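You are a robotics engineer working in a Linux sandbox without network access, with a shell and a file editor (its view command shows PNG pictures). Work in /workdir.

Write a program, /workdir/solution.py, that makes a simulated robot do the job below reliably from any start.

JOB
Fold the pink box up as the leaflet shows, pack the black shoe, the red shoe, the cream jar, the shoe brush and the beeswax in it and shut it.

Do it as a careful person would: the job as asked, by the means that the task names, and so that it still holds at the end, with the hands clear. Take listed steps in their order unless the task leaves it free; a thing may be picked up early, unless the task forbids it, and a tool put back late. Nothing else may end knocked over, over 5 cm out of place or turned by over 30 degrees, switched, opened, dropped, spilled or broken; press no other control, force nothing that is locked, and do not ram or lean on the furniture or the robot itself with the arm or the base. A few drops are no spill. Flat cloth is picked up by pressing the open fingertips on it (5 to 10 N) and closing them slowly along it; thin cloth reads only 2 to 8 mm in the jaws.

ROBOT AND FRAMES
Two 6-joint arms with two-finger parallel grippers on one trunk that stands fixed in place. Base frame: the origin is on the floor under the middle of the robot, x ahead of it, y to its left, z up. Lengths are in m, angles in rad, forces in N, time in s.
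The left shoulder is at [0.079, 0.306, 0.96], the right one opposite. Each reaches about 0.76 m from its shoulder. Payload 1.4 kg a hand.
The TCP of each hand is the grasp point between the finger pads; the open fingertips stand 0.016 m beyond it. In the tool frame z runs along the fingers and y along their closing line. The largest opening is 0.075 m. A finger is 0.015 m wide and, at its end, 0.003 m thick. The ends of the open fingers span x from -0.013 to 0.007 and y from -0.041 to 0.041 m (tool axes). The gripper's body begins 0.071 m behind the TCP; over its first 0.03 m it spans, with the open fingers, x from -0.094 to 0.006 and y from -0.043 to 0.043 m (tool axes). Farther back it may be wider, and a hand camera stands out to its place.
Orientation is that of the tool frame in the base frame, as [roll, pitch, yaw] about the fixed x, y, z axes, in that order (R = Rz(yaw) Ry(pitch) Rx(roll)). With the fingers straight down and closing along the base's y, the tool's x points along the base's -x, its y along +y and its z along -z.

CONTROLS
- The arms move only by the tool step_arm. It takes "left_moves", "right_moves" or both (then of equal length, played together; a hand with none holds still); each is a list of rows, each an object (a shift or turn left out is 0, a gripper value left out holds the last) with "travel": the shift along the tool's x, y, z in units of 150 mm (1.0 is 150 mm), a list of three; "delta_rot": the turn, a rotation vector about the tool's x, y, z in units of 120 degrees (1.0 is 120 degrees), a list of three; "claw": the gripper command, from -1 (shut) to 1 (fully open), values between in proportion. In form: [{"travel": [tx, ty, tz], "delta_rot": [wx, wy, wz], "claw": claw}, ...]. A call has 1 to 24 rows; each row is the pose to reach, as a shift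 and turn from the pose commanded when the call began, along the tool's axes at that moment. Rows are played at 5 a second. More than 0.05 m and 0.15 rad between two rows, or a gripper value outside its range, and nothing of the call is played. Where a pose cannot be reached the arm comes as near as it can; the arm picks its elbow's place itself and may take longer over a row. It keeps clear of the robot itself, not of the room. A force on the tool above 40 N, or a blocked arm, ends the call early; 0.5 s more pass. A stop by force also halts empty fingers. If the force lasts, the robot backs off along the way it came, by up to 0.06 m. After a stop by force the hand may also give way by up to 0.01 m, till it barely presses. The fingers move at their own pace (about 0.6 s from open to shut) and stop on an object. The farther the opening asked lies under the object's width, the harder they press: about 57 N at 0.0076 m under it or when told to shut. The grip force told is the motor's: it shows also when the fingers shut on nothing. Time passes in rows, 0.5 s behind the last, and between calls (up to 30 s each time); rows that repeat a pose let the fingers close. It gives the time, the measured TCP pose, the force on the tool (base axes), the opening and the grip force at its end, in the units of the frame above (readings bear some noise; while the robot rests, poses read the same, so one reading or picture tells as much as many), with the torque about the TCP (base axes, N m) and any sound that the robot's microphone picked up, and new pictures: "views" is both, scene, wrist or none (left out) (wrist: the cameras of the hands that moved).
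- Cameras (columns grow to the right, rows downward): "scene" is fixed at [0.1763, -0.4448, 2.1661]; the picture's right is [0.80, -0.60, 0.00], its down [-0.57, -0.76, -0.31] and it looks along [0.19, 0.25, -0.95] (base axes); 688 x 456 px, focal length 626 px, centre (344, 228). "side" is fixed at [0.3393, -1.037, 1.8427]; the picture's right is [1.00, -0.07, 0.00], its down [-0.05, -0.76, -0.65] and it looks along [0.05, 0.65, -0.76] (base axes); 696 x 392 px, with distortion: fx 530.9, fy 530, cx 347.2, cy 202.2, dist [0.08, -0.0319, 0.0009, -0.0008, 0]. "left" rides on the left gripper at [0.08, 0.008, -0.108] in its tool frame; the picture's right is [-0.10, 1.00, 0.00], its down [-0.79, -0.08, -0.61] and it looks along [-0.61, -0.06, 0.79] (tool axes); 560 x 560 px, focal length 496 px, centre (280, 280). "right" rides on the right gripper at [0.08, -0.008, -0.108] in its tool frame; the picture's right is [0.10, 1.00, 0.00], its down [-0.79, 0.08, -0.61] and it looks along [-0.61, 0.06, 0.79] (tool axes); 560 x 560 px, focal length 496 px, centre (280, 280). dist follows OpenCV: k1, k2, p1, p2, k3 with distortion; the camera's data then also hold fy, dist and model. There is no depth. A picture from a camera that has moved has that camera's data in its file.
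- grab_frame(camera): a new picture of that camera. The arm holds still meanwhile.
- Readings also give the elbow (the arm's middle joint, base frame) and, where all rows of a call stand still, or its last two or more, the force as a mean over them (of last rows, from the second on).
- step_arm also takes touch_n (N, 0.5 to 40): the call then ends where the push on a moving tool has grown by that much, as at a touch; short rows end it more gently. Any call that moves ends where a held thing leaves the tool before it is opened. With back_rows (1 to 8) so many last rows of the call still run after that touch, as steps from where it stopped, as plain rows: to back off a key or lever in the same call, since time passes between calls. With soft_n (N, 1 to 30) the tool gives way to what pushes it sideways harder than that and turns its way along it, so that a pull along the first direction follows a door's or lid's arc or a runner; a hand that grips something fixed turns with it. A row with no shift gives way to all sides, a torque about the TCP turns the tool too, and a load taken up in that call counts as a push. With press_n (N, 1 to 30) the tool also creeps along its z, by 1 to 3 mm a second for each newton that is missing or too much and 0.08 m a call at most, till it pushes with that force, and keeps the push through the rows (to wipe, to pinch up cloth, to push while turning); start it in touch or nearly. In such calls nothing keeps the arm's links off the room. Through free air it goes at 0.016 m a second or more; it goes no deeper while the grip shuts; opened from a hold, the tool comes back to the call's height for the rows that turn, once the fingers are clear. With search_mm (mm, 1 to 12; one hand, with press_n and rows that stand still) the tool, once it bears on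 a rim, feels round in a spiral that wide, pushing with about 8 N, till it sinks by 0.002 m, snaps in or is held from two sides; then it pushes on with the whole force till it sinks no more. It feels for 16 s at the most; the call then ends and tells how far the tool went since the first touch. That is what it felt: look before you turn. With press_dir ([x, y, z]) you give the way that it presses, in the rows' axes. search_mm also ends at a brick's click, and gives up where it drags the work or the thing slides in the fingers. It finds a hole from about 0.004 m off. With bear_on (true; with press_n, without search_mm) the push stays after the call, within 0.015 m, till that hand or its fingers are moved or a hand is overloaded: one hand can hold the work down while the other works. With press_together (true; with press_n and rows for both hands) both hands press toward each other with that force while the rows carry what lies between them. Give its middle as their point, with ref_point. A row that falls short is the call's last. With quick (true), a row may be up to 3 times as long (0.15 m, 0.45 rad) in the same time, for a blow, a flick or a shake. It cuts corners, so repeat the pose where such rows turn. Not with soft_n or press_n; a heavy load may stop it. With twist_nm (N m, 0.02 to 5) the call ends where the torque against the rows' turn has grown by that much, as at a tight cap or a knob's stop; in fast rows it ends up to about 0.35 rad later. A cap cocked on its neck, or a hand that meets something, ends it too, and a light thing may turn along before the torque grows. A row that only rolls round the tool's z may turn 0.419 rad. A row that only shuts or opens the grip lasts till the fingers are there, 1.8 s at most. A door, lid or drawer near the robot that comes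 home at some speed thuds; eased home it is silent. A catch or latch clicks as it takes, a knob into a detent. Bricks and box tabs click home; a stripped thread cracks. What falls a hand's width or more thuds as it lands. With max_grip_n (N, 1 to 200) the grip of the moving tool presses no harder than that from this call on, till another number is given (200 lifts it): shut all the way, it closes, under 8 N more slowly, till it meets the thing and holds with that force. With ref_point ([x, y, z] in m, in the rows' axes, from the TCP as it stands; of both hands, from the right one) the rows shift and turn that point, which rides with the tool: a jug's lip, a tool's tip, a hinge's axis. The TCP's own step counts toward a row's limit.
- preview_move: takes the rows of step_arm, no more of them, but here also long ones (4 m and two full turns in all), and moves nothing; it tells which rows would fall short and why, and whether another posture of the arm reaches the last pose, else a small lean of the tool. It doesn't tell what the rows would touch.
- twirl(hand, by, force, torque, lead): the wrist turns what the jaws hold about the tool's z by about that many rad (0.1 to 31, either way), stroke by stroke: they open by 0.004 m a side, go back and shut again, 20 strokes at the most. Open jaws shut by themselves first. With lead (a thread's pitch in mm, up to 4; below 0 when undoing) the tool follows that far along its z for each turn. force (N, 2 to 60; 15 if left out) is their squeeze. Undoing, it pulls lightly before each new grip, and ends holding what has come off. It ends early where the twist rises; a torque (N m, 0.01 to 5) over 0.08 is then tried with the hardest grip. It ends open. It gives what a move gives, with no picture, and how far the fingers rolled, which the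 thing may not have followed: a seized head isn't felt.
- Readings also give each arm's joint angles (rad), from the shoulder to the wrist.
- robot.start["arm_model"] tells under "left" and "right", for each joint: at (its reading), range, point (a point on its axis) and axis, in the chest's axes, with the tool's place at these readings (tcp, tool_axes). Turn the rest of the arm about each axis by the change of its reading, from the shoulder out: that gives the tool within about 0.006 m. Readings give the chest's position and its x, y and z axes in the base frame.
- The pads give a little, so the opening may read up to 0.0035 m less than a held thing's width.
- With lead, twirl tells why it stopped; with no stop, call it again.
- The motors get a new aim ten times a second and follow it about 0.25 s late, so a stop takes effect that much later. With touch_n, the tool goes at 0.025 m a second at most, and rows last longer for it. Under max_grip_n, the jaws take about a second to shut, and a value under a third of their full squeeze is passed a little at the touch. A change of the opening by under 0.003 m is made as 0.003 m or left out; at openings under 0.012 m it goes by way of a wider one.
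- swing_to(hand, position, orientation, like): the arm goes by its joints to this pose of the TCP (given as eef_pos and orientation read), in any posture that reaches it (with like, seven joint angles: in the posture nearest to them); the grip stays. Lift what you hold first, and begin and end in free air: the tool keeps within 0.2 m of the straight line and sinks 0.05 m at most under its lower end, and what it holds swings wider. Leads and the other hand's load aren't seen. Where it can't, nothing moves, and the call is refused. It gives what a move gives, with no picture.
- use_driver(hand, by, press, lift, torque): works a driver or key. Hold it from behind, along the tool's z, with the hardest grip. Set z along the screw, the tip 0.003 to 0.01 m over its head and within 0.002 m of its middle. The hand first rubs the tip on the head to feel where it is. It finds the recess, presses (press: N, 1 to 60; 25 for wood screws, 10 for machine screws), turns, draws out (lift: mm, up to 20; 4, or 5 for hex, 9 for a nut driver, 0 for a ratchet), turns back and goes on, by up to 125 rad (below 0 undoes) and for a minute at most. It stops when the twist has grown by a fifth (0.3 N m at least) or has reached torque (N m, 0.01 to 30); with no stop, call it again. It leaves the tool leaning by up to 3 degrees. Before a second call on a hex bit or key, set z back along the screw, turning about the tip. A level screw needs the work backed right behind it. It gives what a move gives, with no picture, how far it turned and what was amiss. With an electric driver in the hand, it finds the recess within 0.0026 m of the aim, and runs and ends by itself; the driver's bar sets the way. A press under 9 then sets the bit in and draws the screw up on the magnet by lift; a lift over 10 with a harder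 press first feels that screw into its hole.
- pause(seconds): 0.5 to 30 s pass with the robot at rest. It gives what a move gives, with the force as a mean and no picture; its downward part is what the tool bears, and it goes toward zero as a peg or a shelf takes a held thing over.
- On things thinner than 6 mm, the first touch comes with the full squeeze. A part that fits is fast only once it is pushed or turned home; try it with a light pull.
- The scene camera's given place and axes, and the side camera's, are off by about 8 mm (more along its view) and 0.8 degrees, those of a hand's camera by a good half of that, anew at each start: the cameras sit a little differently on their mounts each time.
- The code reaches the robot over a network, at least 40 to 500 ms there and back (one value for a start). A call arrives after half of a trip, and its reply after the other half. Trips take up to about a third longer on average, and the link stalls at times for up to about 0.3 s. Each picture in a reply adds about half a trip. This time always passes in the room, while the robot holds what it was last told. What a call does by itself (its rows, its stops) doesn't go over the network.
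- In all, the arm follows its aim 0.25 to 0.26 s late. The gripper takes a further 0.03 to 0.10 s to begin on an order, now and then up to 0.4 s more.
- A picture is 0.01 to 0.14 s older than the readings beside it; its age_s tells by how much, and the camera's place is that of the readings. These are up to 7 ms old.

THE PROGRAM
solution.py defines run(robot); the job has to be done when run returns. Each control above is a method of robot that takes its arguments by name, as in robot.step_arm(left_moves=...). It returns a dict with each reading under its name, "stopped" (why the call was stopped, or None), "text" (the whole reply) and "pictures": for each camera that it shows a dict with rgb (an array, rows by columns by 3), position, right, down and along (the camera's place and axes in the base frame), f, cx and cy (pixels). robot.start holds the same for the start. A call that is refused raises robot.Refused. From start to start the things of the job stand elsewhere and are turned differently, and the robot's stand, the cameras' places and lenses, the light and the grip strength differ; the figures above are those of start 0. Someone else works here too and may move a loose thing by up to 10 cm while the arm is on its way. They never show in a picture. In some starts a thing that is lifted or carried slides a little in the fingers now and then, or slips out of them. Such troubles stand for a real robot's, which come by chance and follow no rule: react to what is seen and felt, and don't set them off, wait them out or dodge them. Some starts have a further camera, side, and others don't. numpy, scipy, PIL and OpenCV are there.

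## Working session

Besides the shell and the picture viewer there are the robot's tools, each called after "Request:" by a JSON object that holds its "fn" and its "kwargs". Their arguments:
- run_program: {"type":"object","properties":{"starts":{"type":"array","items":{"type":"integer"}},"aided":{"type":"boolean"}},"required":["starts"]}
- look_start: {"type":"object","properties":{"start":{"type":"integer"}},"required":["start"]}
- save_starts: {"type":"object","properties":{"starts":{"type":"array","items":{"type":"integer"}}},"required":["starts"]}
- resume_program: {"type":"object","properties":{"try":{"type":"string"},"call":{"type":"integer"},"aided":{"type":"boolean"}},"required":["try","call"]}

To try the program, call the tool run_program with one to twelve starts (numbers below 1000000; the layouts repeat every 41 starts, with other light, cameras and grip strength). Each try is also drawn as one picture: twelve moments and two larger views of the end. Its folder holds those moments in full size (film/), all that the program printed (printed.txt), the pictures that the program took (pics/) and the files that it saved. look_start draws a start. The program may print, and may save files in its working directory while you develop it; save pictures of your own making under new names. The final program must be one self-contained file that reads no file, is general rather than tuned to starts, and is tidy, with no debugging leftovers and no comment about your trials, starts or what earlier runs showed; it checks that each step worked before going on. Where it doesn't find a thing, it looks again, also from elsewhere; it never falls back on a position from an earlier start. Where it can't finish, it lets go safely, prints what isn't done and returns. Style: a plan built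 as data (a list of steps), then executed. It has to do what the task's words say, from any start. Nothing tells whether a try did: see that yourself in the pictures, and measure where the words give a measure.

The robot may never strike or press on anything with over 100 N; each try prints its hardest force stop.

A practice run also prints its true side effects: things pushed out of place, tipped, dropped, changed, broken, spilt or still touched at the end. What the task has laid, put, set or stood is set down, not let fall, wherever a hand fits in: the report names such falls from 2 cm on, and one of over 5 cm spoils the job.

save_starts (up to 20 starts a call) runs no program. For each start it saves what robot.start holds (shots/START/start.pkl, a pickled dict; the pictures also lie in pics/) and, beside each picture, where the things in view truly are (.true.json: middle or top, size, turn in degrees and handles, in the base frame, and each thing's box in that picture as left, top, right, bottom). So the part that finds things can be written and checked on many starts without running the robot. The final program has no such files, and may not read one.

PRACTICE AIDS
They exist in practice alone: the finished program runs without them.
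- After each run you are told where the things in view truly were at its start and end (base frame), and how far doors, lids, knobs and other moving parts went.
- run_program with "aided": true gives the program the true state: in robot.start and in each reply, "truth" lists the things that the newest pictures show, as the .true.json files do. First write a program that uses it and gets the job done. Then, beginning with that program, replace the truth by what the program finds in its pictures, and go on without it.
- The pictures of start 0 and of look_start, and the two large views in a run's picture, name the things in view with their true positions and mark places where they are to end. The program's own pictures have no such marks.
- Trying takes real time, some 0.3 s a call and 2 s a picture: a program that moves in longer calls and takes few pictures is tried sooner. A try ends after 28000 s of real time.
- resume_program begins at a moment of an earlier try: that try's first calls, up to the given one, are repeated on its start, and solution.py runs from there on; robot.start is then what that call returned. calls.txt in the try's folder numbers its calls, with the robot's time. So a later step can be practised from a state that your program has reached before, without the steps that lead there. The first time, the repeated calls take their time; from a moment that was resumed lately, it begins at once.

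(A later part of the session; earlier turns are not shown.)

```bash
cd /workdir && wc -l src/* && cat src/a_geom.py src/b_box.py src/c_arm.py
```

```text
   257 src/a_geom.py
    98 src/b_box.py
   220 src/c_arm.py
   295 src/d_see.py
   126 src/d_things.py
   220 src/e_start.py
   198 src/f_plan.py
   438 src/g_fold.py
   262 src/h_pack.py
   167 src/i_move.py
   199 src/j_shut.py
   216 src/k_run.py
  2696 total
"""Fold the pink box from its flat blank, pack five things into it and shut it.

Lengths are in mm and poses are 4x4 matrices. Angles are in degrees, but for joint angles (rad).
The geometry works on whole arrays of poses at once.
"""
import contextlib
import copy
import functools
import itertools
import re

import cv2
import numpy as np
from scipy.ndimage import map_coordinates, maximum_filter1d
from scipy.spatial import cKDTree
from scipy.spatial.transform import Rotation

HANDS = ("left", "right")
OTHER = {"left": "right", "right": "left"}
SIDE = {"left": 1, "right": -1}
TABLE = 740.0
ENDS = ("left", "right")
NOTHING = np.zeros((0, 3))
THINGS = {"black shoe": (112, 45, 30), "red shoe": (112, 45, 30), "cream jar": (44, 44, 30),
          "shoe brush": (85, 26, 26), "beeswax": (50, 30, 22)}
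ROUNDNESS = {"black shoe": 2.5, "red shoe": 2.5, "cream jar": 2}       # the norm in which an outline is a circle


class Stuck(Exception):
    """A step cannot be finished."""


def expect(condition, trouble):
    if not condition:
        raise Stuck(trouble)


# ---------------------------------------------------------------- poses

def sin(degrees):
    return np.sin(np.radians(degrees))


def cos(degrees):
    return np.cos(np.radians(degrees))


def bearing(x, y):
    return np.degrees(np.arctan2(y, x))


def wrap(degrees, period=360.0):
    return (degrees + period / 2) % period - period / 2


def length(vectors):
    return np.linalg.norm(vectors, axis=-1)


def unit(vectors):
    return vectors / (length(vectors)[..., None] + 1e-12)


def shift(x=0.0, y=0.0, z=0.0):
    pose = np.zeros(np.broadcast(x, y, z).shape + (1, 1)) + np.eye(4)
    pose[..., 0, 3], pose[..., 1, 3], pose[..., 2, 3] = x, y, z
    return pose


def _about(i, j, degrees):
    pose = np.zeros(np.shape(degrees) + (1, 1)) + np.eye(4)
    pose[..., i, i] = pose[..., j, j] = cos(degrees)
    pose[..., j, i] = sin(degrees)
    pose[..., i, j] = -pose[..., j, i]
    return pose


def rx(degrees):
    return _about(1, 2, degrees)


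def ry(degrees):
    return _about(2, 0, degrees)


def rz(degrees):
    return _about(0, 1, degrees)


def pose_of(axes, position=(0, 0, 0)):
    pose = shift(*position)
    pose[:3, :3] = axes
    return pose


def nudge(six):
    """The pose of a shift (mm) and a rotation vector (degrees)."""
    return pose_of(cv2.Rodrigues(np.radians(six[3:6]))[0], six[:3])


def inverse(pose):
    result = pose.copy()
    result[..., :3, :3] = pose[..., :3, :3].swapaxes(-1, -2)
    result[..., :3, 3:] = -result[..., :3, :3] @ pose[..., :3, 3:]
    return result


def apply(pose, points):
    offset = pose[..., :3, 3]
    return np.asarray(points, float) @ pose[..., :3, :3].swapaxes(-1, -2) + (offset if np.ndim(points) == 1 else offset[..., None, :])


def turn_of(pose):
    return Rotation.from_matrix(pose[:3, :3]).as_rotvec(degrees=True)


def blend(a, b, share):
    step = inverse(a) @ b
    return a @ nudge(np.r_[step[:3, 3], turn_of(step)] * share)


def box_at(x, y, yaw):
    return shift(x, y, TABLE) @ rz(yaw)


def place_of(pose):
    return np.array([*pose[:2, 3], bearing(*pose[:2, 0])])


def apart(this, that, period=360):
    """How far two things on the table are from each other, in mm and in degrees."""
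    step = place_of(this) - place_of(that)
    return np.array([length(step[:2]), abs(wrap(step[2], period))])


def grid(*axes):
    return np.array(list(itertools.product(*axes)), float)


# ---------------------------------------------------------------- kinematics

DOWN = ry(180)                      # fingers straight down, closing along y
TIP = 16.0                          # the fingertips' place along the tool's z
OPEN = 75.0
UPPER_ARM, FOREARM, FOREARM_DROP, WRIST = 264.0, 245.0, 60.0, 74.0
LOWER_ARM, ELBOW_ZERO = np.hypot(FOREARM, FOREARM_DROP), 90 - bearing(FOREARM, FOREARM_DROP)
FOOT = {hand: shift(60, 300 * SIDE[hand], 960) for hand in HANDS}
LINK_STEPS = (shift(), shift(20), shift(z=UPPER_ARM), shift(FOREARM, 0, FOREARM_DROP), shift(WRIST), shift())
FLANGE = ry(90) @ shift(44.0, 0, 166.4)
AXES = (2, 1, 1, 1, 2, 0)
LOW = np.array([-2.58, -1.536, -1.536, -1.536, -1.536, -2.059])
HIGH = np.array([2.58, 2.059, 1.483, 1.536, 1.536, 2.059])
STIFFNESS = np.array([80e3, 80e3, 80e3, 10e3, 10e3, 10e3])      # N mm / rad
FLEX = np.array([0.5, 0.5, 1.0, 15.0, 15.0, 15.0]) * 1e-6       # rad / N mm, unseen by the motors
LOAD_FLEX = 0.4 * FLEX
FRICTION = np.array([0.004, 0.0045, 0.004, 0.005, 0.005, 0.005])  # rad by which a joint trails
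LINK_WEIGHTS = ((1, (0, 0, 132), 12.8), (2, (122, 0, 30), 9.8), (3, (0, 0, 0), 4.4),
                (4, (0, 0, 0), 3.9), (6, (-30, 0, -100), 7.4))


def links(hand, q):
    """The frames of the six joints and of the tool."""
    frames, frame = [], FOOT[hand]
    for step, axis, angle in zip(LINK_STEPS, AXES, np.moveaxis(np.degrees(q), -1, 0)):
        frame = frame @ step @ (rx, ry, rz)[axis](angle)
        frames.append(frame)
    return frames + [frame @ FLANGE]


def forward(hand, q):
    return links(hand, q)[6]


def solve(hand, pose):
    """The joint angles for a tool pose."""
    wrist = inverse(FOOT[hand]) @ pose @ inverse(FLANGE)
    x, y, z = np.moveaxis(wrist[..., :3, 3], -1, 0)
    swivel = bearing(x, y)
    axes = rz(-swivel) @ wrist
    pitch, yaw = bearing(axes[..., 0, 0], -axes[..., 2, 0]), np.degrees(np.arcsin(np.clip(axes[..., 1, 0], -1, 1)))
    rest = rz(-yaw) @ ry(-pitch) @ axes
    out, up = np.hypot(x, y) - 20 - WRIST * cos(pitch), z + WRIST * sin(pitch)
    bend = np.degrees(np.arccos(np.clip((out ** 2 + up ** 2 - UPPER_ARM ** 2 - LOWER_ARM ** 2) / (2 * UPPER_ARM * LOWER_ARM), -1, 1)))
    shoulder, elbow = bearing(up, out) - bearing(UPPER_ARM + LOWER_ARM * cos(bend), LOWER_ARM * sin(bend)), bend - ELBOW_ZERO
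    return np.radians(np.stack([swivel, shoulder, elbow, wrap(pitch - shoulder - elbow), yaw,
                                bearing(rest[..., 1, 1], rest[..., 2, 1])], -1))


def slack(q):
    """How far joint angles lie inside the arm's limits, in mm or in hundredths of a radian; below 0 is out of reach."""
    bend = np.maximum(np.degrees(q[..., 2]) + ELBOW_ZERO, 0)
    span = np.hypot(UPPER_ARM + LOWER_ARM * cos(bend), LOWER_ARM * sin(bend))
    return np.minimum(100 * np.minimum(q - LOW, HIGH - q).min(-1), UPPER_ARM + LOWER_ARM - 4 - span)


def torques(frames, point, force):
    """The joint torques with which the arm exerts a force at a point."""
    origins = np.stack([frame[..., :3, 3] for frame in frames[:6]], -2)
    axes = np.stack([frame[..., :3, axis] for frame, axis in zip(frames, AXES)], -2)
    return (np.cross(point[..., None, :] - origins, np.asarray(force)[..., None, :]) * axes).sum(-1)


def sag(frames):
    """How far the links bend beyond the motors under their own weight."""
    return FLEX * sum(torques(frames, apply(frames[link], centre), (0, 0, -weight)) * (np.arange(6) <= link)
                      for link, centre, weight in LINK_WEIGHTS)


# The arm as balls (centre and radius), link by link. The jaws' balls are counted from the pad.
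JAW_BALLS = np.array([(7, 1, 9, 0), (-15, 19, -19, 0), (-65, 32, -50, 0), (16, 9, -53, 2)])
LINK_BALLS = {6: np.array([(-93, 50, -69, 1), (-93, -50, -69, 1), (-59, 50, -92, 0), (-59, -50, -92, 0), (-12, 48, -81, 0),
                           (-12, -48, -81, 0), (-103, 0, -84, 2), (-28, 0, -133, 26), (-40, 0, -165, 28), (-54, 0, -153, 30),
                           (10, 0, -118, 0), (47, 0, -128, 2), (87, 0, -125, 9)]),
              4: np.array([(-4, 0, -16, 33)]),
              3: np.array([(10, 0, 0, 52), (78, 0, 60, 37), (57, 0, 59, 36), (-5, 29, 7, 26), (-5, -29, 7, 26), (72, 0, 38, 34)]),
              2: np.array([(212, 0, 52, 43), (175, 0, 53, 36), (143, 0, 75, 41), (100, 0, 59, 33), (25, 0, 68, 80), (-4, 0, 2, 62)])}
RADII = np.concatenate([JAW_BALLS, JAW_BALLS, *LINK_BALLS.values()])[:, 3].astype(np.float32)
BEHIND_HAND = slice(2 * len(JAW_BALLS) + len(LINK_BALLS[6]), None)
BEAM = np.array([(-100, -430, 806), (162, 430, 870)])           # it carries the arms
COLUMN = 78.0                                                   # the radius of what the beam stands on
ROUND_BEAM = BEAM + [(0, 0, -24), (4, 0, 0)]                    # what the arms keep out of


def balls(frames, gap):
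    jaw = JAW_BALLS[:, :3] + np.multiply.outer(gap, [(0, 0.5, 0)])
    return np.concatenate([apply(frames[6], jaw), apply(frames[6], jaw * (1, -1, 1))]
                          + [apply(frames[link], group[:, :3]) for link, group in LINK_BALLS.items()], -2).astype(np.float32)


def distance_to(block, points):
    return length(np.maximum(np.maximum(block[0] - points, points - block[1]), 0))


# The hand more finely: a finger's far edge and thickness along the tool's z, and the blocks behind the fingers.
FINGER_Z, FINGER_EDGE, FINGER_BACK = (-40, -31, -12, TIP), (-94, -45, -27, -6.3), (24, 15.4, 7.5, 2.7)
BLOCKS = np.array([((-94, -45, -90), (7, 45, -62)), ((-76, -32, -200), (-12, 32, -85)), ((0, -20, -138), (98, 20, -104))])


def hand_clearance(tool, gap, points):
    """How far the hand is from the nearest of the points."""
    if not len(points):
        return np.full(np.shape(gap), np.inf)
    x, y, z = np.moveaxis(apply(inverse(tool), points).astype(np.float32), -1, 0)
    aside = abs(y) - np.asarray(gap)[..., None] / 2
    parts = [(0.75 * (np.interp(z, FINGER_Z, FINGER_EDGE) - x), x - 6.6, -aside, aside - np.interp(z, FINGER_Z, FINGER_BACK), z - TIP, -70 - z)]
    parts += [(low[0] - x, x - high[0], abs(y) - high[1], low[2] - z, z - high[2]) for low, high in BLOCKS.astype(np.float32)]
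    return np.min([functools.reduce(np.maximum, sides).min(-1) for sides in parts], 0)


def hand_bottom(tool, gap):
    """The height of the hand's lowest point, its fingers aside."""
    up = tool[..., 2, :3]
    knuckles = np.minimum(-94 * up[..., 0], 6.6 * up[..., 0]) - abs(up[..., 1]) * (gap / 2 + 24) - 40 * up[..., 2]
    blocks = (BLOCKS * up[..., None, None, :]).min(-2).sum(-1).min(-1)
    return tool[..., 2, 3] + np.minimum(knuckles, blocks)


# ---------------------------------------------------------------- the blank

CARD = 3.0


def _mirrored(half):
    return half + [(-x, y) for x, y in reversed(half)]


def _panels():
    """name: (parent, a point of the crease, bearing away from the crease, outline), all in the flat blank."""
    panels = {
        "base": (None, None, None, _mirrored([(121.5, -70.7), (121.5, 67.4)])),
        "front wall": ("base", (0, -70.7), -90, _mirrored([(121.7, -111.8), (121.7, -70.7)])),
        "wall top": ("front wall", (0, -111.8), -90, _mirrored([(119, -118.4), (119, -111.8)])),
        "inner wall": ("wall top", (0, -118.4), -90, _mirrored([(116.1, -158.3), (119, -118.4)])),
        "back wall": ("base", (0, 67.4), 90, _mirrored([(121.7, 67.4), (121.7, 108.5)])),
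        "lid": ("back wall", (0, 108.5), 90, _mirrored([(117.4, 108.5), (117.4, 236.6)])),
        "lid flap": ("lid", (0, 236.6), 90, _mirrored([(111.9, 236.6), (100.7, 269.1)])),
    }
    for end, sign in (("left", -1), ("right", 1)):
        outward = 90 - 90 * sign
        for name, parent, crease, away, outline in (
                ("side", "base", (121.5, -1.8), outward, [(121.5, -67.4), (162.6, -67.4), (162.6, 63.8), (121.5, 63.8)]),
                ("front ear", end + " side", (142.8, -67.4), -90,
                 [(124.7, -121.2), (150.9, -121.2), (160.9, -101), (160.9, -67.4), (124.7, -67.4)]),
                ("back ear", end + " side", (142.8, 63.8), 90,
                 [(124.7, 63.8), (160.9, 63.8), (160.9, 92), (150.9, 112.2), (124.7, 112.2)]),
                ("wing", "lid", (117.4, 183.0), outward,
                 [(117.4, 114.3), (124.5, 116), (131, 120.7), (138.5, 129.2), (150.3, 149.4), (150.3, 216.9), (117.4, 229.7)]),
                ("tab", "inner wall", None, None, [(50.6, -161.2), (82.5, -161.2), (84.5, -158.3), (48.6, -158.3)])):
            panels[f"{end} {name}"] = (parent, crease and (sign * crease[0], crease[1]), away,
                                       [(sign * x, y) for x, y in outline[::sign]])
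    return panels


PANELS = _panels()
HINGES = [name for name, panel in PANELS.items() if panel[1]]
CREASE = {name: shift(*PANELS[name][1], CARD / 2) @ rz(PANELS[name][2]) for name in HINGES}
UNCREASE = {name: inverse(frame) for name, frame in CREASE.items()}


def _rim(outline, spacing=4.0):
    """Points along a counter-clockwise outline at mid thickness, and the outline's direction there."""
    points, directions = [], []
    for a, b in zip(outline, outline[1:] + outline[:1]):
        a, b = np.array([*a, CARD / 2]), np.array([*b, CARD / 2])
        count = int(length(b - a) // spacing)
        points += [a + (b - a) * (i + 0.5) / count for i in range(count)]
        directions += [unit(b - a)] * count
    return np.array(points), np.array(directions)


RIMS = {name: _rim(panel[3]) for name, panel in PANELS.items()}
SLABS = {name: np.array([(x, y, z) for x, y in panel[3] for z in (0, CARD)]) for name, panel in PANELS.items()}
FACES = {name: rim[0][::2] for name, rim in RIMS.items()}
FACES["lid"] = np.r_[FACES["lid"], grid(range(-102, 103, 17), range(124, 222, 16), [CARD / 2])]


def unfold(box, angles):
    """The pose that carries each panel from the flat blank to its place."""
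    poses = {}
    for name, (parent, crease, _, _) in PANELS.items():
        poses[name] = poses[parent] if parent else box
        if crease:
            poses[name] = poses[name] @ CREASE[name] @ ry(-angles[name]) @ UNCREASE[name]
    return poses


def crease_frame(angles, name):
    return unfold(np.eye(4), angles)[PANELS[name][0]] @ CREASE[name]


def family(*names):
    """Panels with all that hangs on them."""
    children = [child for child, panel in PANELS.items() if panel[0] in names]
    return [*names, *family(*children)] if names else []


def lineage(name):
    """A panel with all that it hangs on, but for the base."""
    return [name, *lineage(PANELS[name][0])] if PANELS[name][0] else []


def surface(angles, without=(), lowest=12.0):
    """Points on the panels that stand off the table, in the box's frame."""
    parts = [apply(pose, FACES[name]) for name, pose in unfold(np.eye(4), angles).items() if name not in without]
    points = np.concatenate(parts)
    return points[points[:, 2] > lowest]


def thing_points(name):
    long, wide, high = THINGS[name]
    points = grid(np.linspace(-1, 1, long // 9), np.linspace(-1, 1, wide // 9), (0.1, 0.5, 1))
    points[:, :2] /= np.maximum(np.linalg.norm(points[:, :2], ROUNDNESS.get(name, np.inf), 1), 1)[:, None]
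    return points * (long / 2, wide / 2, high)


# ---------------------------------------------------------------- arms

class Pose:
    """Where the tool is to be: its true pose, the jaws' opening and the force it exerts at a point of the tool."""

    def __init__(self, tool, gap=None, force=(0, 0, 0), at=(0, 0, TIP)):
        self.tool, self.gap = tool, gap
        self.force, self.at = np.array(force, float), np.array(at, float)

    def toward(self, other, share):
        gap = None if other.gap is None else self.gap + (other.gap - self.gap) * share
        at = other.at if other.force.any() else self.at
        return Pose(blend(self.tool, other.tool, share), gap, self.force + (other.force - self.force) * share, at)

    def moved(self, frame):
        return Pose(frame @ self.tool, self.gap, self.force @ frame[:3, :3].T, self.at)

    def point(self, tool=None):
        return apply(self.tool if tool is None else tool, self.at[..., None, :])[..., 0, :]

    def __getitem__(self, index):
        return Pose(self.tool[index], self.gap[index], self.force[index], self.at[index])


def stack(poses):
    """Many poses as one that holds arrays."""
    return Pose(*(np.array([getattr(pose, name) for pose in poses], float) for name in ("tool", "gap", "force", "at")))


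class Arm:
    """One arm, steered in true poses: its calibration, give under load and friction are made up for."""

    def __init__(self, cell, hand):
        self.cell, self.hand, self.calibrated, self.load, self.sent = cell, hand, False, None, []
        self.goal = Pose(np.eye(4), self.gap())
        self.resume()

    def reading(self, name):
        return self.cell.readings[f"{self.hand}_{name}"]

    def read_pose(self):
        return pose_of(Rotation.from_euler("xyz", self.reading("orientation")).as_matrix(),
                       np.array(self.reading("eef_pos")) * 1000)

    def joints(self):
        return solve(self.hand, self.read_pose())

    def gap(self):
        return self.reading("finger_gap") * 1000

    def force(self):
        return np.array(self.reading("ft_force"))

    def bent_joints(self):
        """The joint angles with the links' bend under their weight and under the force asked for."""
        q = self.joints()
        frames = links(self.hand, q)
        return q + sag(frames) - LOAD_FLEX * torques(frames, self.goal.point(frames[6]), self.goal.force)

    def tool(self):
        world = self.cell.world
        return world.stand(self.hand) @ forward(self.hand, self.bent_joints() + world.offsets(self.hand))

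    def push(self):
        """The force that the tool exerts, from how far its joints give way."""
        q = self.joints()
        frames = links(self.hand, q)
        give = (torques(frames, self.goal.point(frames[6]), np.eye(3)) / STIFFNESS).T
        return np.linalg.lstsq(give, self.command - self.trail - self.trim - q, rcond=None)[0]

    def plan(self, pose):
        """The readings to expect at a pose, the command that gives them, and the margin to the arm's limits."""
        q = solve(self.hand, inverse(self.cell.world.stand(self.hand)) @ pose.tool)
        frames = links(self.hand, q)
        load = torques(frames, pose.point(frames[6]), pose.force)
        expected = q - self.cell.world.offsets(self.hand) - sag(frames) + LOAD_FLEX * load
        command = expected + load / STIFFNESS
        return expected, command, np.minimum(slack(q), slack(command))

    def swing(self, pose):
        """Go by the joints to a pose in free air."""
        _, command, margin = self.plan(pose)
        expect(margin > 0, f"the {self.hand} arm cannot reach its place")
        target, sign = forward(self.hand, command), -SIDE[self.hand]
        like = [sign * command[0], command[1], 0.0, command[2] + np.pi / 2, command[3],
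                np.pi / 2 - sign * command[4], sign * command[5]]
        self.cell.call("swing_to", hand=self.hand, position=(target[:3, 3] / 1000).tolist(),
                       orientation=Rotation.from_matrix(target[:3, :3]).as_euler("xyz").tolist(),
                       like=[float(angle) for angle in like])
        self.start_from(pose.tool, command)
        if pose.gap is not None and abs(pose.gap - self.goal.gap) > 0.5:
            self.move(pose)

    def row_count(self, before, after, step, turn):
        """How many rows the way between two poses takes."""
        _, commands, margins = self.plan(stack([before, after]))
        expect(margins[1] > min(margins[0], 0) - 1, f"the {self.hand} arm cannot reach its place")
        way = inverse(forward(self.hand, commands[0])) @ forward(self.hand, commands[1])
        return int(max(length(way[:3, 3]) / step, length(turn_of(way)) / turn)) + 1

    def encode(self, rows):
        """The rows of one call of step_arm; each joint is led by as much as its friction holds it back."""
        origin, moves, self.sent = inverse(forward(self.hand, self.command)), [], []
        for pose, aim in zip(rows, self.plan(stack(rows))[1]):
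            self.trail = np.clip(self.trail + 2 * (aim - self.aim), -FRICTION, FRICTION)
            self.goal, self.aim = pose, aim
            self.command = np.clip(aim + self.trail + self.trim, LOW + 0.003, HIGH - 0.003)
            self.sent.append((self.goal, self.aim, self.trail, self.command))
            way = origin @ forward(self.hand, self.command)
            moves.append({"travel": (way[:3, 3] / 150).tolist(), "delta_rot": (turn_of(way) / 120).tolist(),
                          "claw": float(np.clip(2 * pose.gap / OPEN - 1, -1, 1))})
        return moves

    def fell_short(self, row, by):
        """Go on from the row with which a call ended, at a little less than was asked."""
        self.goal, self.aim, self.trail, self.command = self.sent[row - 1]
        self.astray += by

    def move(self, *poses, **options):
        self.cell.move({self: poses}, **options)

    def settle(self, within=0.8):
        """Trim the command in free air till the fingertips stand where they should."""
        for _ in range(4):
            miss = inverse(self.goal.tool) @ self.tool()
            if np.linalg.norm(apply(miss, (0, 0, TIP)) - (0, 0, TIP)) < within and np.linalg.norm(turn_of(miss)) < 0.5:
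                return
            error = self.plan(self.goal)[0] - self.joints()
            self.trail = np.clip(self.trail + 4 * error, -FRICTION, FRICTION)
            self.trim = np.clip(self.trim + 0.7 * error, -0.012, 0.012)
            self.move(self.goal)

    def squeeze(self):
        """Shut the jaws anew till they lie flat on the card: they stop short on a flap that gives way. Tells if they hold it."""
        for _ in range(3):
            if self.gap() > 2.6:
                self.move(*[Pose(self.goal.tool, 13.0, self.goal.force, self.goal.at)] * 2, *[self.goal] * 4)
                print("  squeezed", self.gap())  #D
        return 1 < self.gap() < 6

    def start_from(self, tool, command):
        self.goal, self.command, self.aim = Pose(tool, self.goal.gap), command, command
        self.trail, self.trim, self.astray = np.zeros(6), np.zeros(6), 0.0

    def resume(self):
        """Take the arm's measured place as its command, after a call that was stopped."""
        self.goal = Pose(self.goal.tool, self.goal.gap)
        self.start_from(self.tool(), self.joints())


class Cell:
    """The robot, its latest readings and what is known of its surroundings."""

    def __init__(self, robot):
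        self.robot, self.readings = robot, robot.start
        self.world = World()
        self.near_edge, self.left_edge = 0.0, 1000.0
        self.fixtures, self.things, self.packed = NOTHING, {}, {}
        self.put_aside, self.drawn, self.in_reach = set(), [], set()
        self.creased, self.clicks, self.station, self.setbacks = set(), 0, self.world.box(), []
        self.arms = {hand: Arm(self, hand) for hand in HANDS}

    def inside_table(self, points):
        return np.minimum(points[..., 0] - self.near_edge, self.left_edge - points[..., 1])

    def contents(self):
        """Points on the packed things, in the box's frame."""
        return np.concatenate([NOTHING] + [apply(pose, thing_points(name)) for name, pose in self.packed.items()])

    def loose_points(self, without=None):
        return np.concatenate([NOTHING] + [apply(pose, thing_points(name)) for name, pose in self.things.items() if name != without])

    def obstacles(self, without=None):
        """Points on all that stands on the table."""
        box = apply(self.world.box(), np.r_[surface(self.world.angles()), self.contents()])
        return np.r_[self.fixtures, box, self.loose_points(without)]

    def call(self, name, **arguments):
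        reply = getattr(self.robot, name)(**arguments)
        if "left_eef_pos" in reply:
            self.readings = reply
        self.clicks += sum(line.count("click") for line in reply["text"].splitlines() if line.startswith("heard"))
        return reply

    def move(self, ways, step=25.0, turn=6.0, holding=False, **options):
        """Move one arm, or both in step, through poses. A slip from the jaws is a fault only while holding."""
        rows = {arm: [arm.goal] for arm in ways}
        for poses in zip(*ways.values()):
            ends = {arm: Pose(pose.tool, rows[arm][-1].gap if pose.gap is None else pose.gap, pose.force, pose.at)
                    for arm, pose in zip(ways, poses)}
            count = max(arm.row_count(rows[arm][-1], end, step, turn) for arm, end in ends.items())
            for arm, end in ends.items():
                rows[arm] += [rows[arm][-1].toward(end, (i + 1) / count) for i in range(count)]
        first, count = 1, len(next(iter(rows.values())))
        while first < count:
            kept = {arm: [arm.goal] * count for arm in self.arms.values()}
            reply = self.call("step_arm", **{f"{arm.hand}_moves": arm.encode(way[first:first + 24]) for arm, way in rows.items()}, **options)
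            if reply["stopped"]:
                for arm in kept:
                    arm.resume()
                row = re.search(r"stopped in row (\d+)", reply["text"])
                expect(row and "left the tool" in reply["stopped"] and not holding, f"a move was stopped ({reply['stopped']})")
                return self.move({arm: way[first + int(row[1]) - 1:] for arm, way in {**kept, **rows}.items()}, step, turn, **options)
            short = re.search(r"out of reach\D*(\d+).*short by ([\d.]+) m and ([\d.]+) rad", reply["text"])
            for arm in rows if short else ():
                arm.fell_short(int(short[1]), 1000 * float(short[2]) + 200 * float(short[3]))
            expect(not short or max(arm.astray for arm in rows) < 14, "an arm cannot follow its way")
            first += int(short[1]) if short else 24

    def look(self, camera):
        """A picture, taken when the arm that carries the camera has come to rest."""
        arm, corners = self.arms.get(camera), np.diag([150, 150, 1])
        for _ in range(6 if arm else 0):
            before = apply(arm.read_pose(), corners)
            self.call("pause", seconds=0.5)
            if length(apply(arm.read_pose(), corners) - before).max() < 1.5:
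                break
        return View(camera, self.call("grab_frame", camera=camera)["pictures"][camera], arm)
```

```bash
cd /workdir && cat src/e_start.py src/f_plan.py
```

```text
# ---------------------------------------------------------------- getting about, looking round and calibrating

EYE = np.array([80.0, 0, -108.0])               # a hand camera's place in the tool
GAZE = unit([-0.39, 0, 0.92])                   # the middle of the part of its picture that the fingers leave free


def upright(hand, point, lean=0.0, tilt=0.0, roll=0.0):
    """The tool's turn over a point: leaning out from the arm's foot, tilted sideways and rolled."""
    return rz(bearing(point[0] - 60, point[1] - 300 * SIDE[hand])) @ ry(-lean) @ rx(tilt) @ rz(roll) @ DOWN


def aimed(turn, target, distance):
    """The tool pose with the given turn whose camera looks at the target."""
    return shift(*(np.asarray(target) - apply(turn, EYE + GAZE * distance))) @ turn


def steepness(eye, target):
    return bearing(length((eye - target)[..., :2]), (eye - target)[..., 2])


def raised(arm, tool, height):
    """A pose so much higher; where the arm needs that, drawn in or out or leaning out. It may still be out of reach."""
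    centre = shift(*tool[:3, 3]) @ rz(bearing(*(tool - FOOT[arm.hand])[:2, 3]))
    draws, leans = grid((0, 12, 25, 45, 70, -25, -50), (0, 6, 12, 20, 30)).T
    tools = centre @ shift(-draws, 0, height) @ ry(-leans) @ inverse(centre) @ tool
    margins = arm.plan(Pose(tools))[2]
    return tools[np.where(margins > 1.5, abs(draws) + 2 * leans, 1000 - margins).argmin()] if height > 0 else tool


def travel(arm, pose):
    """Go to a pose, high enough for the hand and its load to pass over all that stands on the table."""
    obstacles, best, ends = arm.cell.obstacles(), (-np.inf, None), np.array([arm.goal.tool, pose.tool])
    for level in TABLE + np.array([0, 100, 140, 180, 220, 260, 300]):
        lifted = np.array([raised(arm, end, level - end[2, 3]) for end in ends])
        if level > TABLE and (arm.plan(Pose(lifted))[2] < np.minimum(arm.plan(Pose(ends))[2], 1)).any():
            continue
        q = solve(arm.hand, np.array([ends[0], *lifted, ends[1]]))
        way = forward(arm.hand, np.concatenate([np.linspace(q[i], q[i + 1], count)[1:] for i, count in enumerate((4, 24, 4))]))
        room = hand_clearance(way, np.full(len(way), OPEN), obstacles)
        if arm.load is not None:
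            room = np.minimum(room, cKDTree(obstacles).query(apply(way, arm.load))[0].min(1))
        room = room[np.min(length(way[:, None, :3, 3] - ends[:, :3, 3]), 1) > 15].min(initial=ENOUGH)
        best = max(best, (room, lifted, way), key=lambda option: option[0])
        if room >= ENOUGH:
            break
    _, (up, over), way = best
    if arm.load is not None:
        return arm.move(*map(Pose, way), step=30, turn=7, holding=True)
    if up[2, 3] > ends[0, 2, 3]:
        arm.move(Pose(up), step=40)
    try:
        arm.swing(Pose(over, pose.gap))
    except arm.cell.robot.Refused:
        arm.move(*[Pose(tool, pose.gap) for tool in way[3:-3]], step=30, turn=7)
    if over[2, 3] > ends[1, 2, 3]:
        arm.move(pose, step=35)


def park(cell, *hands, back=0):
    """Take hands out of the way and out of the scene camera's view."""
    for hand in hands or HANDS:
        arm, place = cell.arms[hand], (200 - 140 * back, (560 + 40 * back) * SIDE[hand], 990)
        if length(arm.goal.tool[:3, 3] - place) > 30 or arm.goal.gap < OPEN - 3:
            travel(arm, Pose(shift(*place) @ upright(hand, place), OPEN))


def back_off(arm):
    """Set down what the hand holds, let go, and draw the fingers out of whatever they are in."""
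    if arm.goal.force.any() or length(arm.push()) > 2:
        arm.move(Pose(arm.tool()), step=15)
    arm.astray = 0.0
    if arm.load is not None and arm.gap() > 8:
        drop = apply(arm.goal.tool, arm.load)[:, 2].min() - TABLE
        for _ in range(int(drop / 8) + 1):
            arm.move(Pose(shift(z=-8) @ arm.goal.tool, 0.0))
            if arm.push()[2] < -3:
                break
    arm.load, gap = None, min(arm.gap() + 14, OPEN)
    if arm.goal.tool[2, 3] < TABLE + 200:
        arm.move(*[Pose(arm.goal.tool, gap)] * 3, max_grip_n=200)
        with contextlib.suppress(Stuck):
            arm.move(Pose(arm.goal.tool @ shift(z=-30)), step=10)
        while arm.goal.tool[2, 3] < TABLE + 200:
            arm.move(Pose(raised(arm, arm.goal.tool, 40)), step=15)


def withdraw(cell):
    """Free both hands and park them, as far as that can be done."""
    steps = [functools.partial(back_off, arm) for arm in cell.arms.values()]
    for step in steps + [functools.partial(park, cell, hand) for hand in HANDS * 2]:
        with contextlib.suppress(Stuck, cell.robot.Refused):
            step()


def find_box(world, view):
    """Bring the box's place up to date from a picture of the whole table, also if it has been moved."""
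    best = 0.0, None
    for reach, turn, grain, enough in ((0, 0, 0, 0.8), (40, 16, 6, 0.6), (140, 56, 10, 0.6), (260, 180, 16, 0.45)):
        state = world.state
        for _ in range(2 if reach and world.loose_creases() else 1):
            if reach:
                state = world.search_box(view, 16, 6, world.search_box(view, reach, turn, state, grain), grain=4)
            trial = copy.deepcopy(world)
            trial.set_box(world.box(state), *((20, 8) if reach else (4, 1.5)))
            trial.search_angles(view)
            state = trial.state
        best = max(best, (trial.see_box(view, least=0.45), trial), key=lambda fit: fit[0])
        if best[0] > enough:
            world.state, world.covariance = best[1].state, best[1].covariance
            return
    raise Stuck("the box cannot be made out")


def peek(arm, target, like=None, distance=260):
    """A picture of a spot, taken as steeply as can be and from a pose that is like another one."""
    choices = grid((-10, 5, 20, 35), [0], range(-120, 121, 20))
    poses = stack([Pose(aimed(upright(arm.hand, target, *choice), target, distance), OPEN) for choice in choices])
    room = sweep(arm, poses, arm.cell.obstacles(), spare=-10)[0] * (steepness(apply(poses.tool, EYE), target) > 42)
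    expect(room.max() > 5, f"the {arm.hand} hand cannot get a view")
    costs = length(solve(arm.hand, poses.tool) - solve(arm.hand, arm.goal.tool if like is None else like)) + choices[:, 0] / 25
    travel(arm, poses[np.where(room > 5, costs, np.inf).argmin()])
    return arm.cell.look(arm.hand)


def find_thing(cell, view, name):
    """Look for a thing where it was, and then all over the table."""
    tiles = grid(np.arange(cell.near_edge + 90, 800, 180), np.arange(cell.left_edge - 90, -720, -180))
    last = [([cell.things[name][:2, 3]], 20)] if name in cell.things else []
    for centres, reach in last + [(tiles, 94)]:
        score, pose = see_thing(view, cell.world, name, centres, reach)
        if score > SURE[name] and cell.inside_table(pose[:2, 3]) > -5:
            cell.things[name] = pose
            return True
    return False


def look_round(cell, names):
    """Search the table with the hands' cameras, for things that the camera over it does not show."""
    spots = grid(cell.near_edge + np.array([90, 290]), np.arange(cell.left_edge - 90, -640, -200))
    for spot in sorted(spots, key=lambda spot: spot[1]):
        arm = cell.arms[HANDS[int(spot[1] < 0)]]
        if all(name in cell.things for name in names):
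            break
        with contextlib.suppress(Stuck, cell.robot.Refused):
            park(cell, OTHER[arm.hand])
            view = peek(arm, (*spot, TABLE), distance=370)
            for name in names:
                if name not in cell.things:
                    find_thing(cell, view, name)
    park(cell)


def survey(cell, surroundings=False):
    """With the hands parked, see where the box and the loose things are, and if wanted all else."""
    world = cell.world
    park(cell)
    view = cell.look("scene")
    find_box(world, view)
    if surroundings:
        cell.near_edge, cell.left_edge = see_table(view, world)
    missing = [name for name in THINGS if name not in cell.packed and not find_thing(cell, view, name)]
    if surroundings:
        leaflet, match = see_leaflet(view, world)
        expect(match > 0.6, "the leaflet cannot be made out")
        cell.fixtures = apply(leaflet, LEAFLET)
        cell.fixtures = np.r_[cell.fixtures, see_bystanders(view, world, cell.obstacles())]
    unknown = [name for name in missing if name not in cell.things]
    if unknown:
        park(cell, back=1)
        view = cell.look("scene")
        unknown = [name for name in unknown if not find_thing(cell, view, name)]
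    if unknown and all(arm.calibrated for arm in cell.arms.values()):
        look_round(cell, unknown)
    take_stock(cell)
    print("  survey", world.state[:3], believed(world), "|", truebox(), hinges(), "missing", missing, thing_errors(cell))  #D


def calibration_views(cell, hand, count):
    """Poses as unlike each other as can be from which the hand's camera sees the blank's rim."""
    arm, box, random = cell.arms[hand], cell.world.box(), np.random.default_rng(len(cell.setbacks))
    corners = apply(box, [(x, y, 0) for x in (-135, 135) for y in (-125, 110, 230)])
    poses = stack([Pose(aimed(upright(hand, target, *random.uniform((-10, -35, -100), (35, 35, 100))), target,
                              random.uniform(250, 330)), OPEN) for target in random.choice(corners, 1500)])
    x, y, z = poses.point().T
    poses = poses[(x > 250) & (x < 500) & (y * SIDE[hand] > -130) & (np.minimum(z, apply(poses.tool, EYE)[:, 2]) > TABLE + 100)]
    poses = poses[sweep(arm, poses, cell.fixtures, spare=-30)[0] > 15]
    joints = arm.plan(poses)[0] * (2, 2, 2, 1.5, 1.5, 0.7)
    chosen = [np.linalg.norm(joints - joints.mean(0), axis=1).argmin()]
    while len(chosen) < count:
        chosen.append(np.linalg.norm(joints[:, None] - joints[chosen], axis=2).min(1).argmax())
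    return [poses[i] for i in chosen]


def calibrate(cell, hand, wanted=7):
    """Learn where an arm's fingers truly are from pictures of them and of the flat blank, which must lie still."""
    arm, world = cell.arms[hand], cell.world
    before, fingers, matched = copy.deepcopy(world), False, 0
    for pose in calibration_views(cell, hand, 2 * wanted):
        try:
            travel(arm, pose)
        except cell.robot.Refused:
            continue
        view = cell.look(hand)
        fingers = fingers or world.see_fingers(view)
        if matched < 2:
            matched += world.see_box(view, world.search_box(view, 48, 8), (30, 20)) > 0.6
        else:
            matched += world.see_box(view) > 0.6
        if fingers and matched >= wanted:
            break
    park(cell, hand)
    after, view = copy.deepcopy(before), cell.look("scene")
    find_box(after, view)
    if not fingers or matched < wanted or (apart(after.box(), before.box()) > (3, 1)).any():
        cell.world = after
        raise Stuck(f"the {hand} arm's calibration did not come out")
    world.see_box(view)
    arm.calibrated = True


# ---------------------------------------------------------------- arranging the two arms

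FINGER_END = 6.3            # half the width of a fingertip
ENOUGH = 22.0               # more room than this is worth nothing
FRONT = family("front wall") + ["left front ear", "right front ear"]


class Way:
    """A way to use one hand on the box. It is laid out in the box's frame, and then given to an arm."""

    cost = 0.0

    def given(self, arm, box):
        way = copy.copy(self)
        way.arm, way.frame = arm, box @ self.frame
        return way

    def follow(self, before, after):
        """Go along with the box when it turns out to be a little elsewhere."""
        self.frame = after @ inverse(before) @ self.frame

    def prelude(self):
        """Poses to go through before a hold is taken."""
        return []

    def miss(self):
        """How far the fingertip is from where it was sent, in the base frame."""
        return self.arm.goal.point(self.arm.tool()) - self.arm.goal.point()


class Finger(Way):
    """One finger, steered in the cross-section of a crease: x outward and z up from the hinge line."""

    def __init__(self, frame, sense, pitch, along=0.0):
        self.frame, self.sense, self.along, self.pitch = frame, sense, along, pitch
        self.cost = abs(pitch) / 8

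    def at(self, x, z, lean, gap, force=(0, 0), inner=False):
        """The outer finger's tip, or the inner one's, at a point; lean tips the hand outward."""
        spot = np.array([-FINGER_END * np.sign(self.pitch), self.sense * (gap if inner else -gap) / 2, TIP])
        turn = ry(lean) @ rz(90 * self.sense) @ DOWN @ ry(self.pitch)
        return Pose(self.frame @ shift(x, self.along, z) @ turn @ shift(*-spot), gap,
                    self.frame[:3, :3] @ (force[0], 0, force[1]), spot)

    def place(self):
        return self.arm.goal.point(inverse(self.frame) @ self.arm.tool())[::2]

    def push(self):
        return (self.arm.push() @ self.frame[:3, :3])[::2]


class Hold(Way):
    """Both open fingertips pressing the blank to the table."""

    def __init__(self, spot, roll, lean, force, gap=OPEN):
        self.frame, self.turn = shift(*spot, CARD), rz(roll) @ DOWN @ ry(lean)
        self.spot = np.array([-FINGER_END * np.sign(lean), 0, TIP])
        self.force, self.gap, self.cost = force, gap, abs(lean) / 15

    def at(self, height, share=0.0):
        return Pose(self.frame @ shift(z=height) @ self.turn @ shift(*-self.spot), self.gap,
                    self.frame[:3, :3] @ self.force * share, self.spot)

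    def outline(self):
        return [self.at(65), self.at(32), self.at(0), self.at(0, 1)]


def holds(spots, rolls, force):
    return [Hold(spot, roll + flip, lean, force)
            for spot in spots for roll in rolls for flip in (0, 180) for lean in (-30, -15, 0, 15, 30)]


class Pinch(Way):
    """The jaws hold an upright wall from above."""

    THICKNESS = CARD

    def __init__(self, wall, roll, lean):
        self.frame, self.wall, self.lean, self.cost = np.eye(4), wall, lean, abs(lean) / 10
        self.turn = rz(roll) @ DOWN @ ry(lean) @ shift(z=-TIP)

    def at(self, height, share=0.0):
        return Pose(self.frame @ self.wall @ self.turn @ shift(z=-height), (self.THICKNESS + 18) * (1 - share))

    def outline(self):
        return [self.at(55), self.at(28), self.at(0), self.at(0, 1)]


class FrontPinch(Pinch):
    """A pinch on the doubled front wall. It squeezes the inner wall up a little, so that is first pressed down."""

    THICKNESS, TOP = 9.6, 45.0

    def prelude(self):
        rise = self.TOP - self.wall[2, 3] + FINGER_END * abs(sin(self.lean))
        on_top = shift(*1.5 * self.frame[:3, 1]) @ self.at(rise / cos(self.lean)).tool
        opened, shut = (Pose(shift(z=8) @ on_top, gap) for gap in (self.at(0).gap, 0.0))
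        return [opened, shut, shut, Pose(on_top), *[Pose(on_top, 0.0, (0, 0, -11))] * 3, shut, opened, opened]


def pinches(kind, walls):
    return [kind(wall, roll, lean) for wall in walls for roll in (0, 180) for lean in (-30, -15, 0, 15, 30)]


def front_pinches(*places, height=31):
    return pinches(FrontPinch, [shift(x, -67.4, height) for x in places])


def nearby(points, poses, distance):
    places = poses.tool[..., :3, 3].reshape(-1, 3)
    return points[((points > places.min(0) - distance) & (points < places.max(0) + distance)).all(1)]


def sweep(arm, poses, obstacles, tall=NOTHING, spare=-3):
    """Pose by pose, the room that an arm has, and the balls that it fills: truly, as read and as commanded."""
    world, hand = arm.cell.world, arm.hand
    expected, command, room = arm.plan(poses)
    frames = links(hand, np.stack([expected + world.offsets(hand), expected, command], -2))
    filled = balls(frames, poses.gap[..., None])
    filled[..., 0, :, :] = apply(world.stand(hand), filled[..., 0, :, :])
    tips = apply(poses.tool, np.multiply.outer(poses.gap, [(0, 0.5, 0), (0, -0.5, 0)]) + (0, 0, TIP))
    rooms = [room, 100 - length(frames[6][..., 2, :3, 3] - frames[6][..., 1, :3, 3]),
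             (distance_to(ROUND_BEAM, filled[..., ::2, :, :]) - np.maximum(RADII, 8)).min((-1, -2)),
             np.where((tips[..., 2] < TABLE + 3.5) | (poses.force[..., 2:] < -6), arm.cell.inside_table(tips), ENOUGH).min(-1),
             hand_clearance(poses.tool, poses.gap, nearby(obstacles, poses, 220)) + spare]
    tall = np.r_[tall, obstacles[obstacles[:, 2] > TABLE + 70]]
    if len(tall):
        distances = cKDTree(tall).query(filled[..., 0, BEHIND_HAND, :], distance_upper_bound=110)[0]
        rooms.append((distances - RADII[BEHIND_HAND]).min(-1))
    return np.minimum(np.min(rooms, 0), ENOUGH), filled


def between(these, those):
    """The least room between the balls of two arms: truly, and as the robot reckons when it moves either."""
    these, those = these[..., (0, 2, 1, 2), :, :] - (350, 0, 900), those[..., (0, 1, 2, 2), :, :] - (350, 0, 900)
    these, those = these.astype(np.float32), those.astype(np.float32)
    squares = (these ** 2).sum(-1)[..., None] + (those ** 2).sum(-1)[..., None, :] - 2 * these @ those.swapaxes(-1, -2)
    return (np.sqrt(abs(squares)) - np.maximum(RADII[:, None] + RADII, 10)).min((-1, -2, -3))


class Ways:
    """Those of some ways for which the box itself leaves room. It is given as points, at once or for each pose."""

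    def __init__(self, ways, points):
        poses = stack([stack(way.outline()) for way in ways])
        stages = points if isinstance(points, list) else [points] * poses.gap.shape[1]
        room = np.min([hand_clearance(poses.tool[:, i], poses.gap[:, i], stage) + 3 for i, stage in enumerate(stages)], 0)
        room, self.body = np.minimum(room, hand_bottom(poses.tool, poses.gap).min(1)), np.r_[stages[0], stages[-2]]
        self.ways, self.poses = np.array(ways)[room > 0], poses[room > 0]
        self.room, self.tall = np.minimum(room[room > 0] * 2, ENOUGH), self.body[self.body[:, 2] > 70][::3]

    def open_to(self, arm, box, obstacles, spare=-3):
        """The ways that an arm can go when the box is at a place, as (way, room, balls) and the best first."""
        poses = self.poses.moved(box)
        index = np.flatnonzero(slack(solve(arm.hand, poses.tool)).min(1) > -3)
        if not len(index) or distance_to(BEAM, apply(box, self.body[::2])).min(initial=ENOUGH) < 6:
            return []
        room, filled = sweep(arm, poses[index], obstacles, apply(box, self.tall), spare)
        found = zip(self.ways[index], np.minimum(room.min(1), self.room[index]), filled)
        return sorted([option for option in found if option[1] > 0], key=lambda option: option[0].cost - option[1])


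def pair_up(arm, box, work, help, least):
    """An arm's best working way, with the best way for the other one to help if that is wanted: (score, ways)."""
    cell, best, helpers = arm.cell, (least, []), None
    other = cell.arms[OTHER[arm.hand]]
    for way, room, filled in work.open_to(arm, box, cell.fixtures):
        if room - way.cost <= best[0]:
            break
        if help is None:
            return room - way.cost, [way.given(arm, box)]
        helpers = help.open_to(other, box, cell.fixtures) if helpers is None else helpers
        hopes = np.array([min(room, its_room) - way.cost - helper.cost for helper, its_room, _ in helpers])
        for first in range(0, len(helpers), 12):
            group = [i for i in np.argsort(-hopes, kind="stable")[first:first + 12] if hopes[i] > best[0]]
            if not group:
                break
            theirs = np.array([helpers[i][2] for i in group])
            spare = np.minimum(between(filled, theirs[:, -1:]).min(1), between(filled[:1], theirs[:, :-1]).min(1))
            scores = np.minimum(hopes[group], spare - way.cost - [helpers[i][0].cost for i in group])
            if scores.max() > best[0]:
                best = scores.max(), [way.given(arm, box), helpers[group[scores.argmax()]][0].given(other, box)]
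    return best


def arrange(cell, phases, box, least):
    """The best score above the least, and the ways, for one hand to work through phases given as (work, help)."""
    best = least, []
    for arm in cell.arms.values():
        score, ways = ENOUGH, []
        for work, help in phases:
            its_score, its_ways = pair_up(arm, box, work, help, best[0])
            score, ways = min(score, its_score), ways + its_ways
            if not its_ways:
                break
        else:
            best = score, ways
    return best
```

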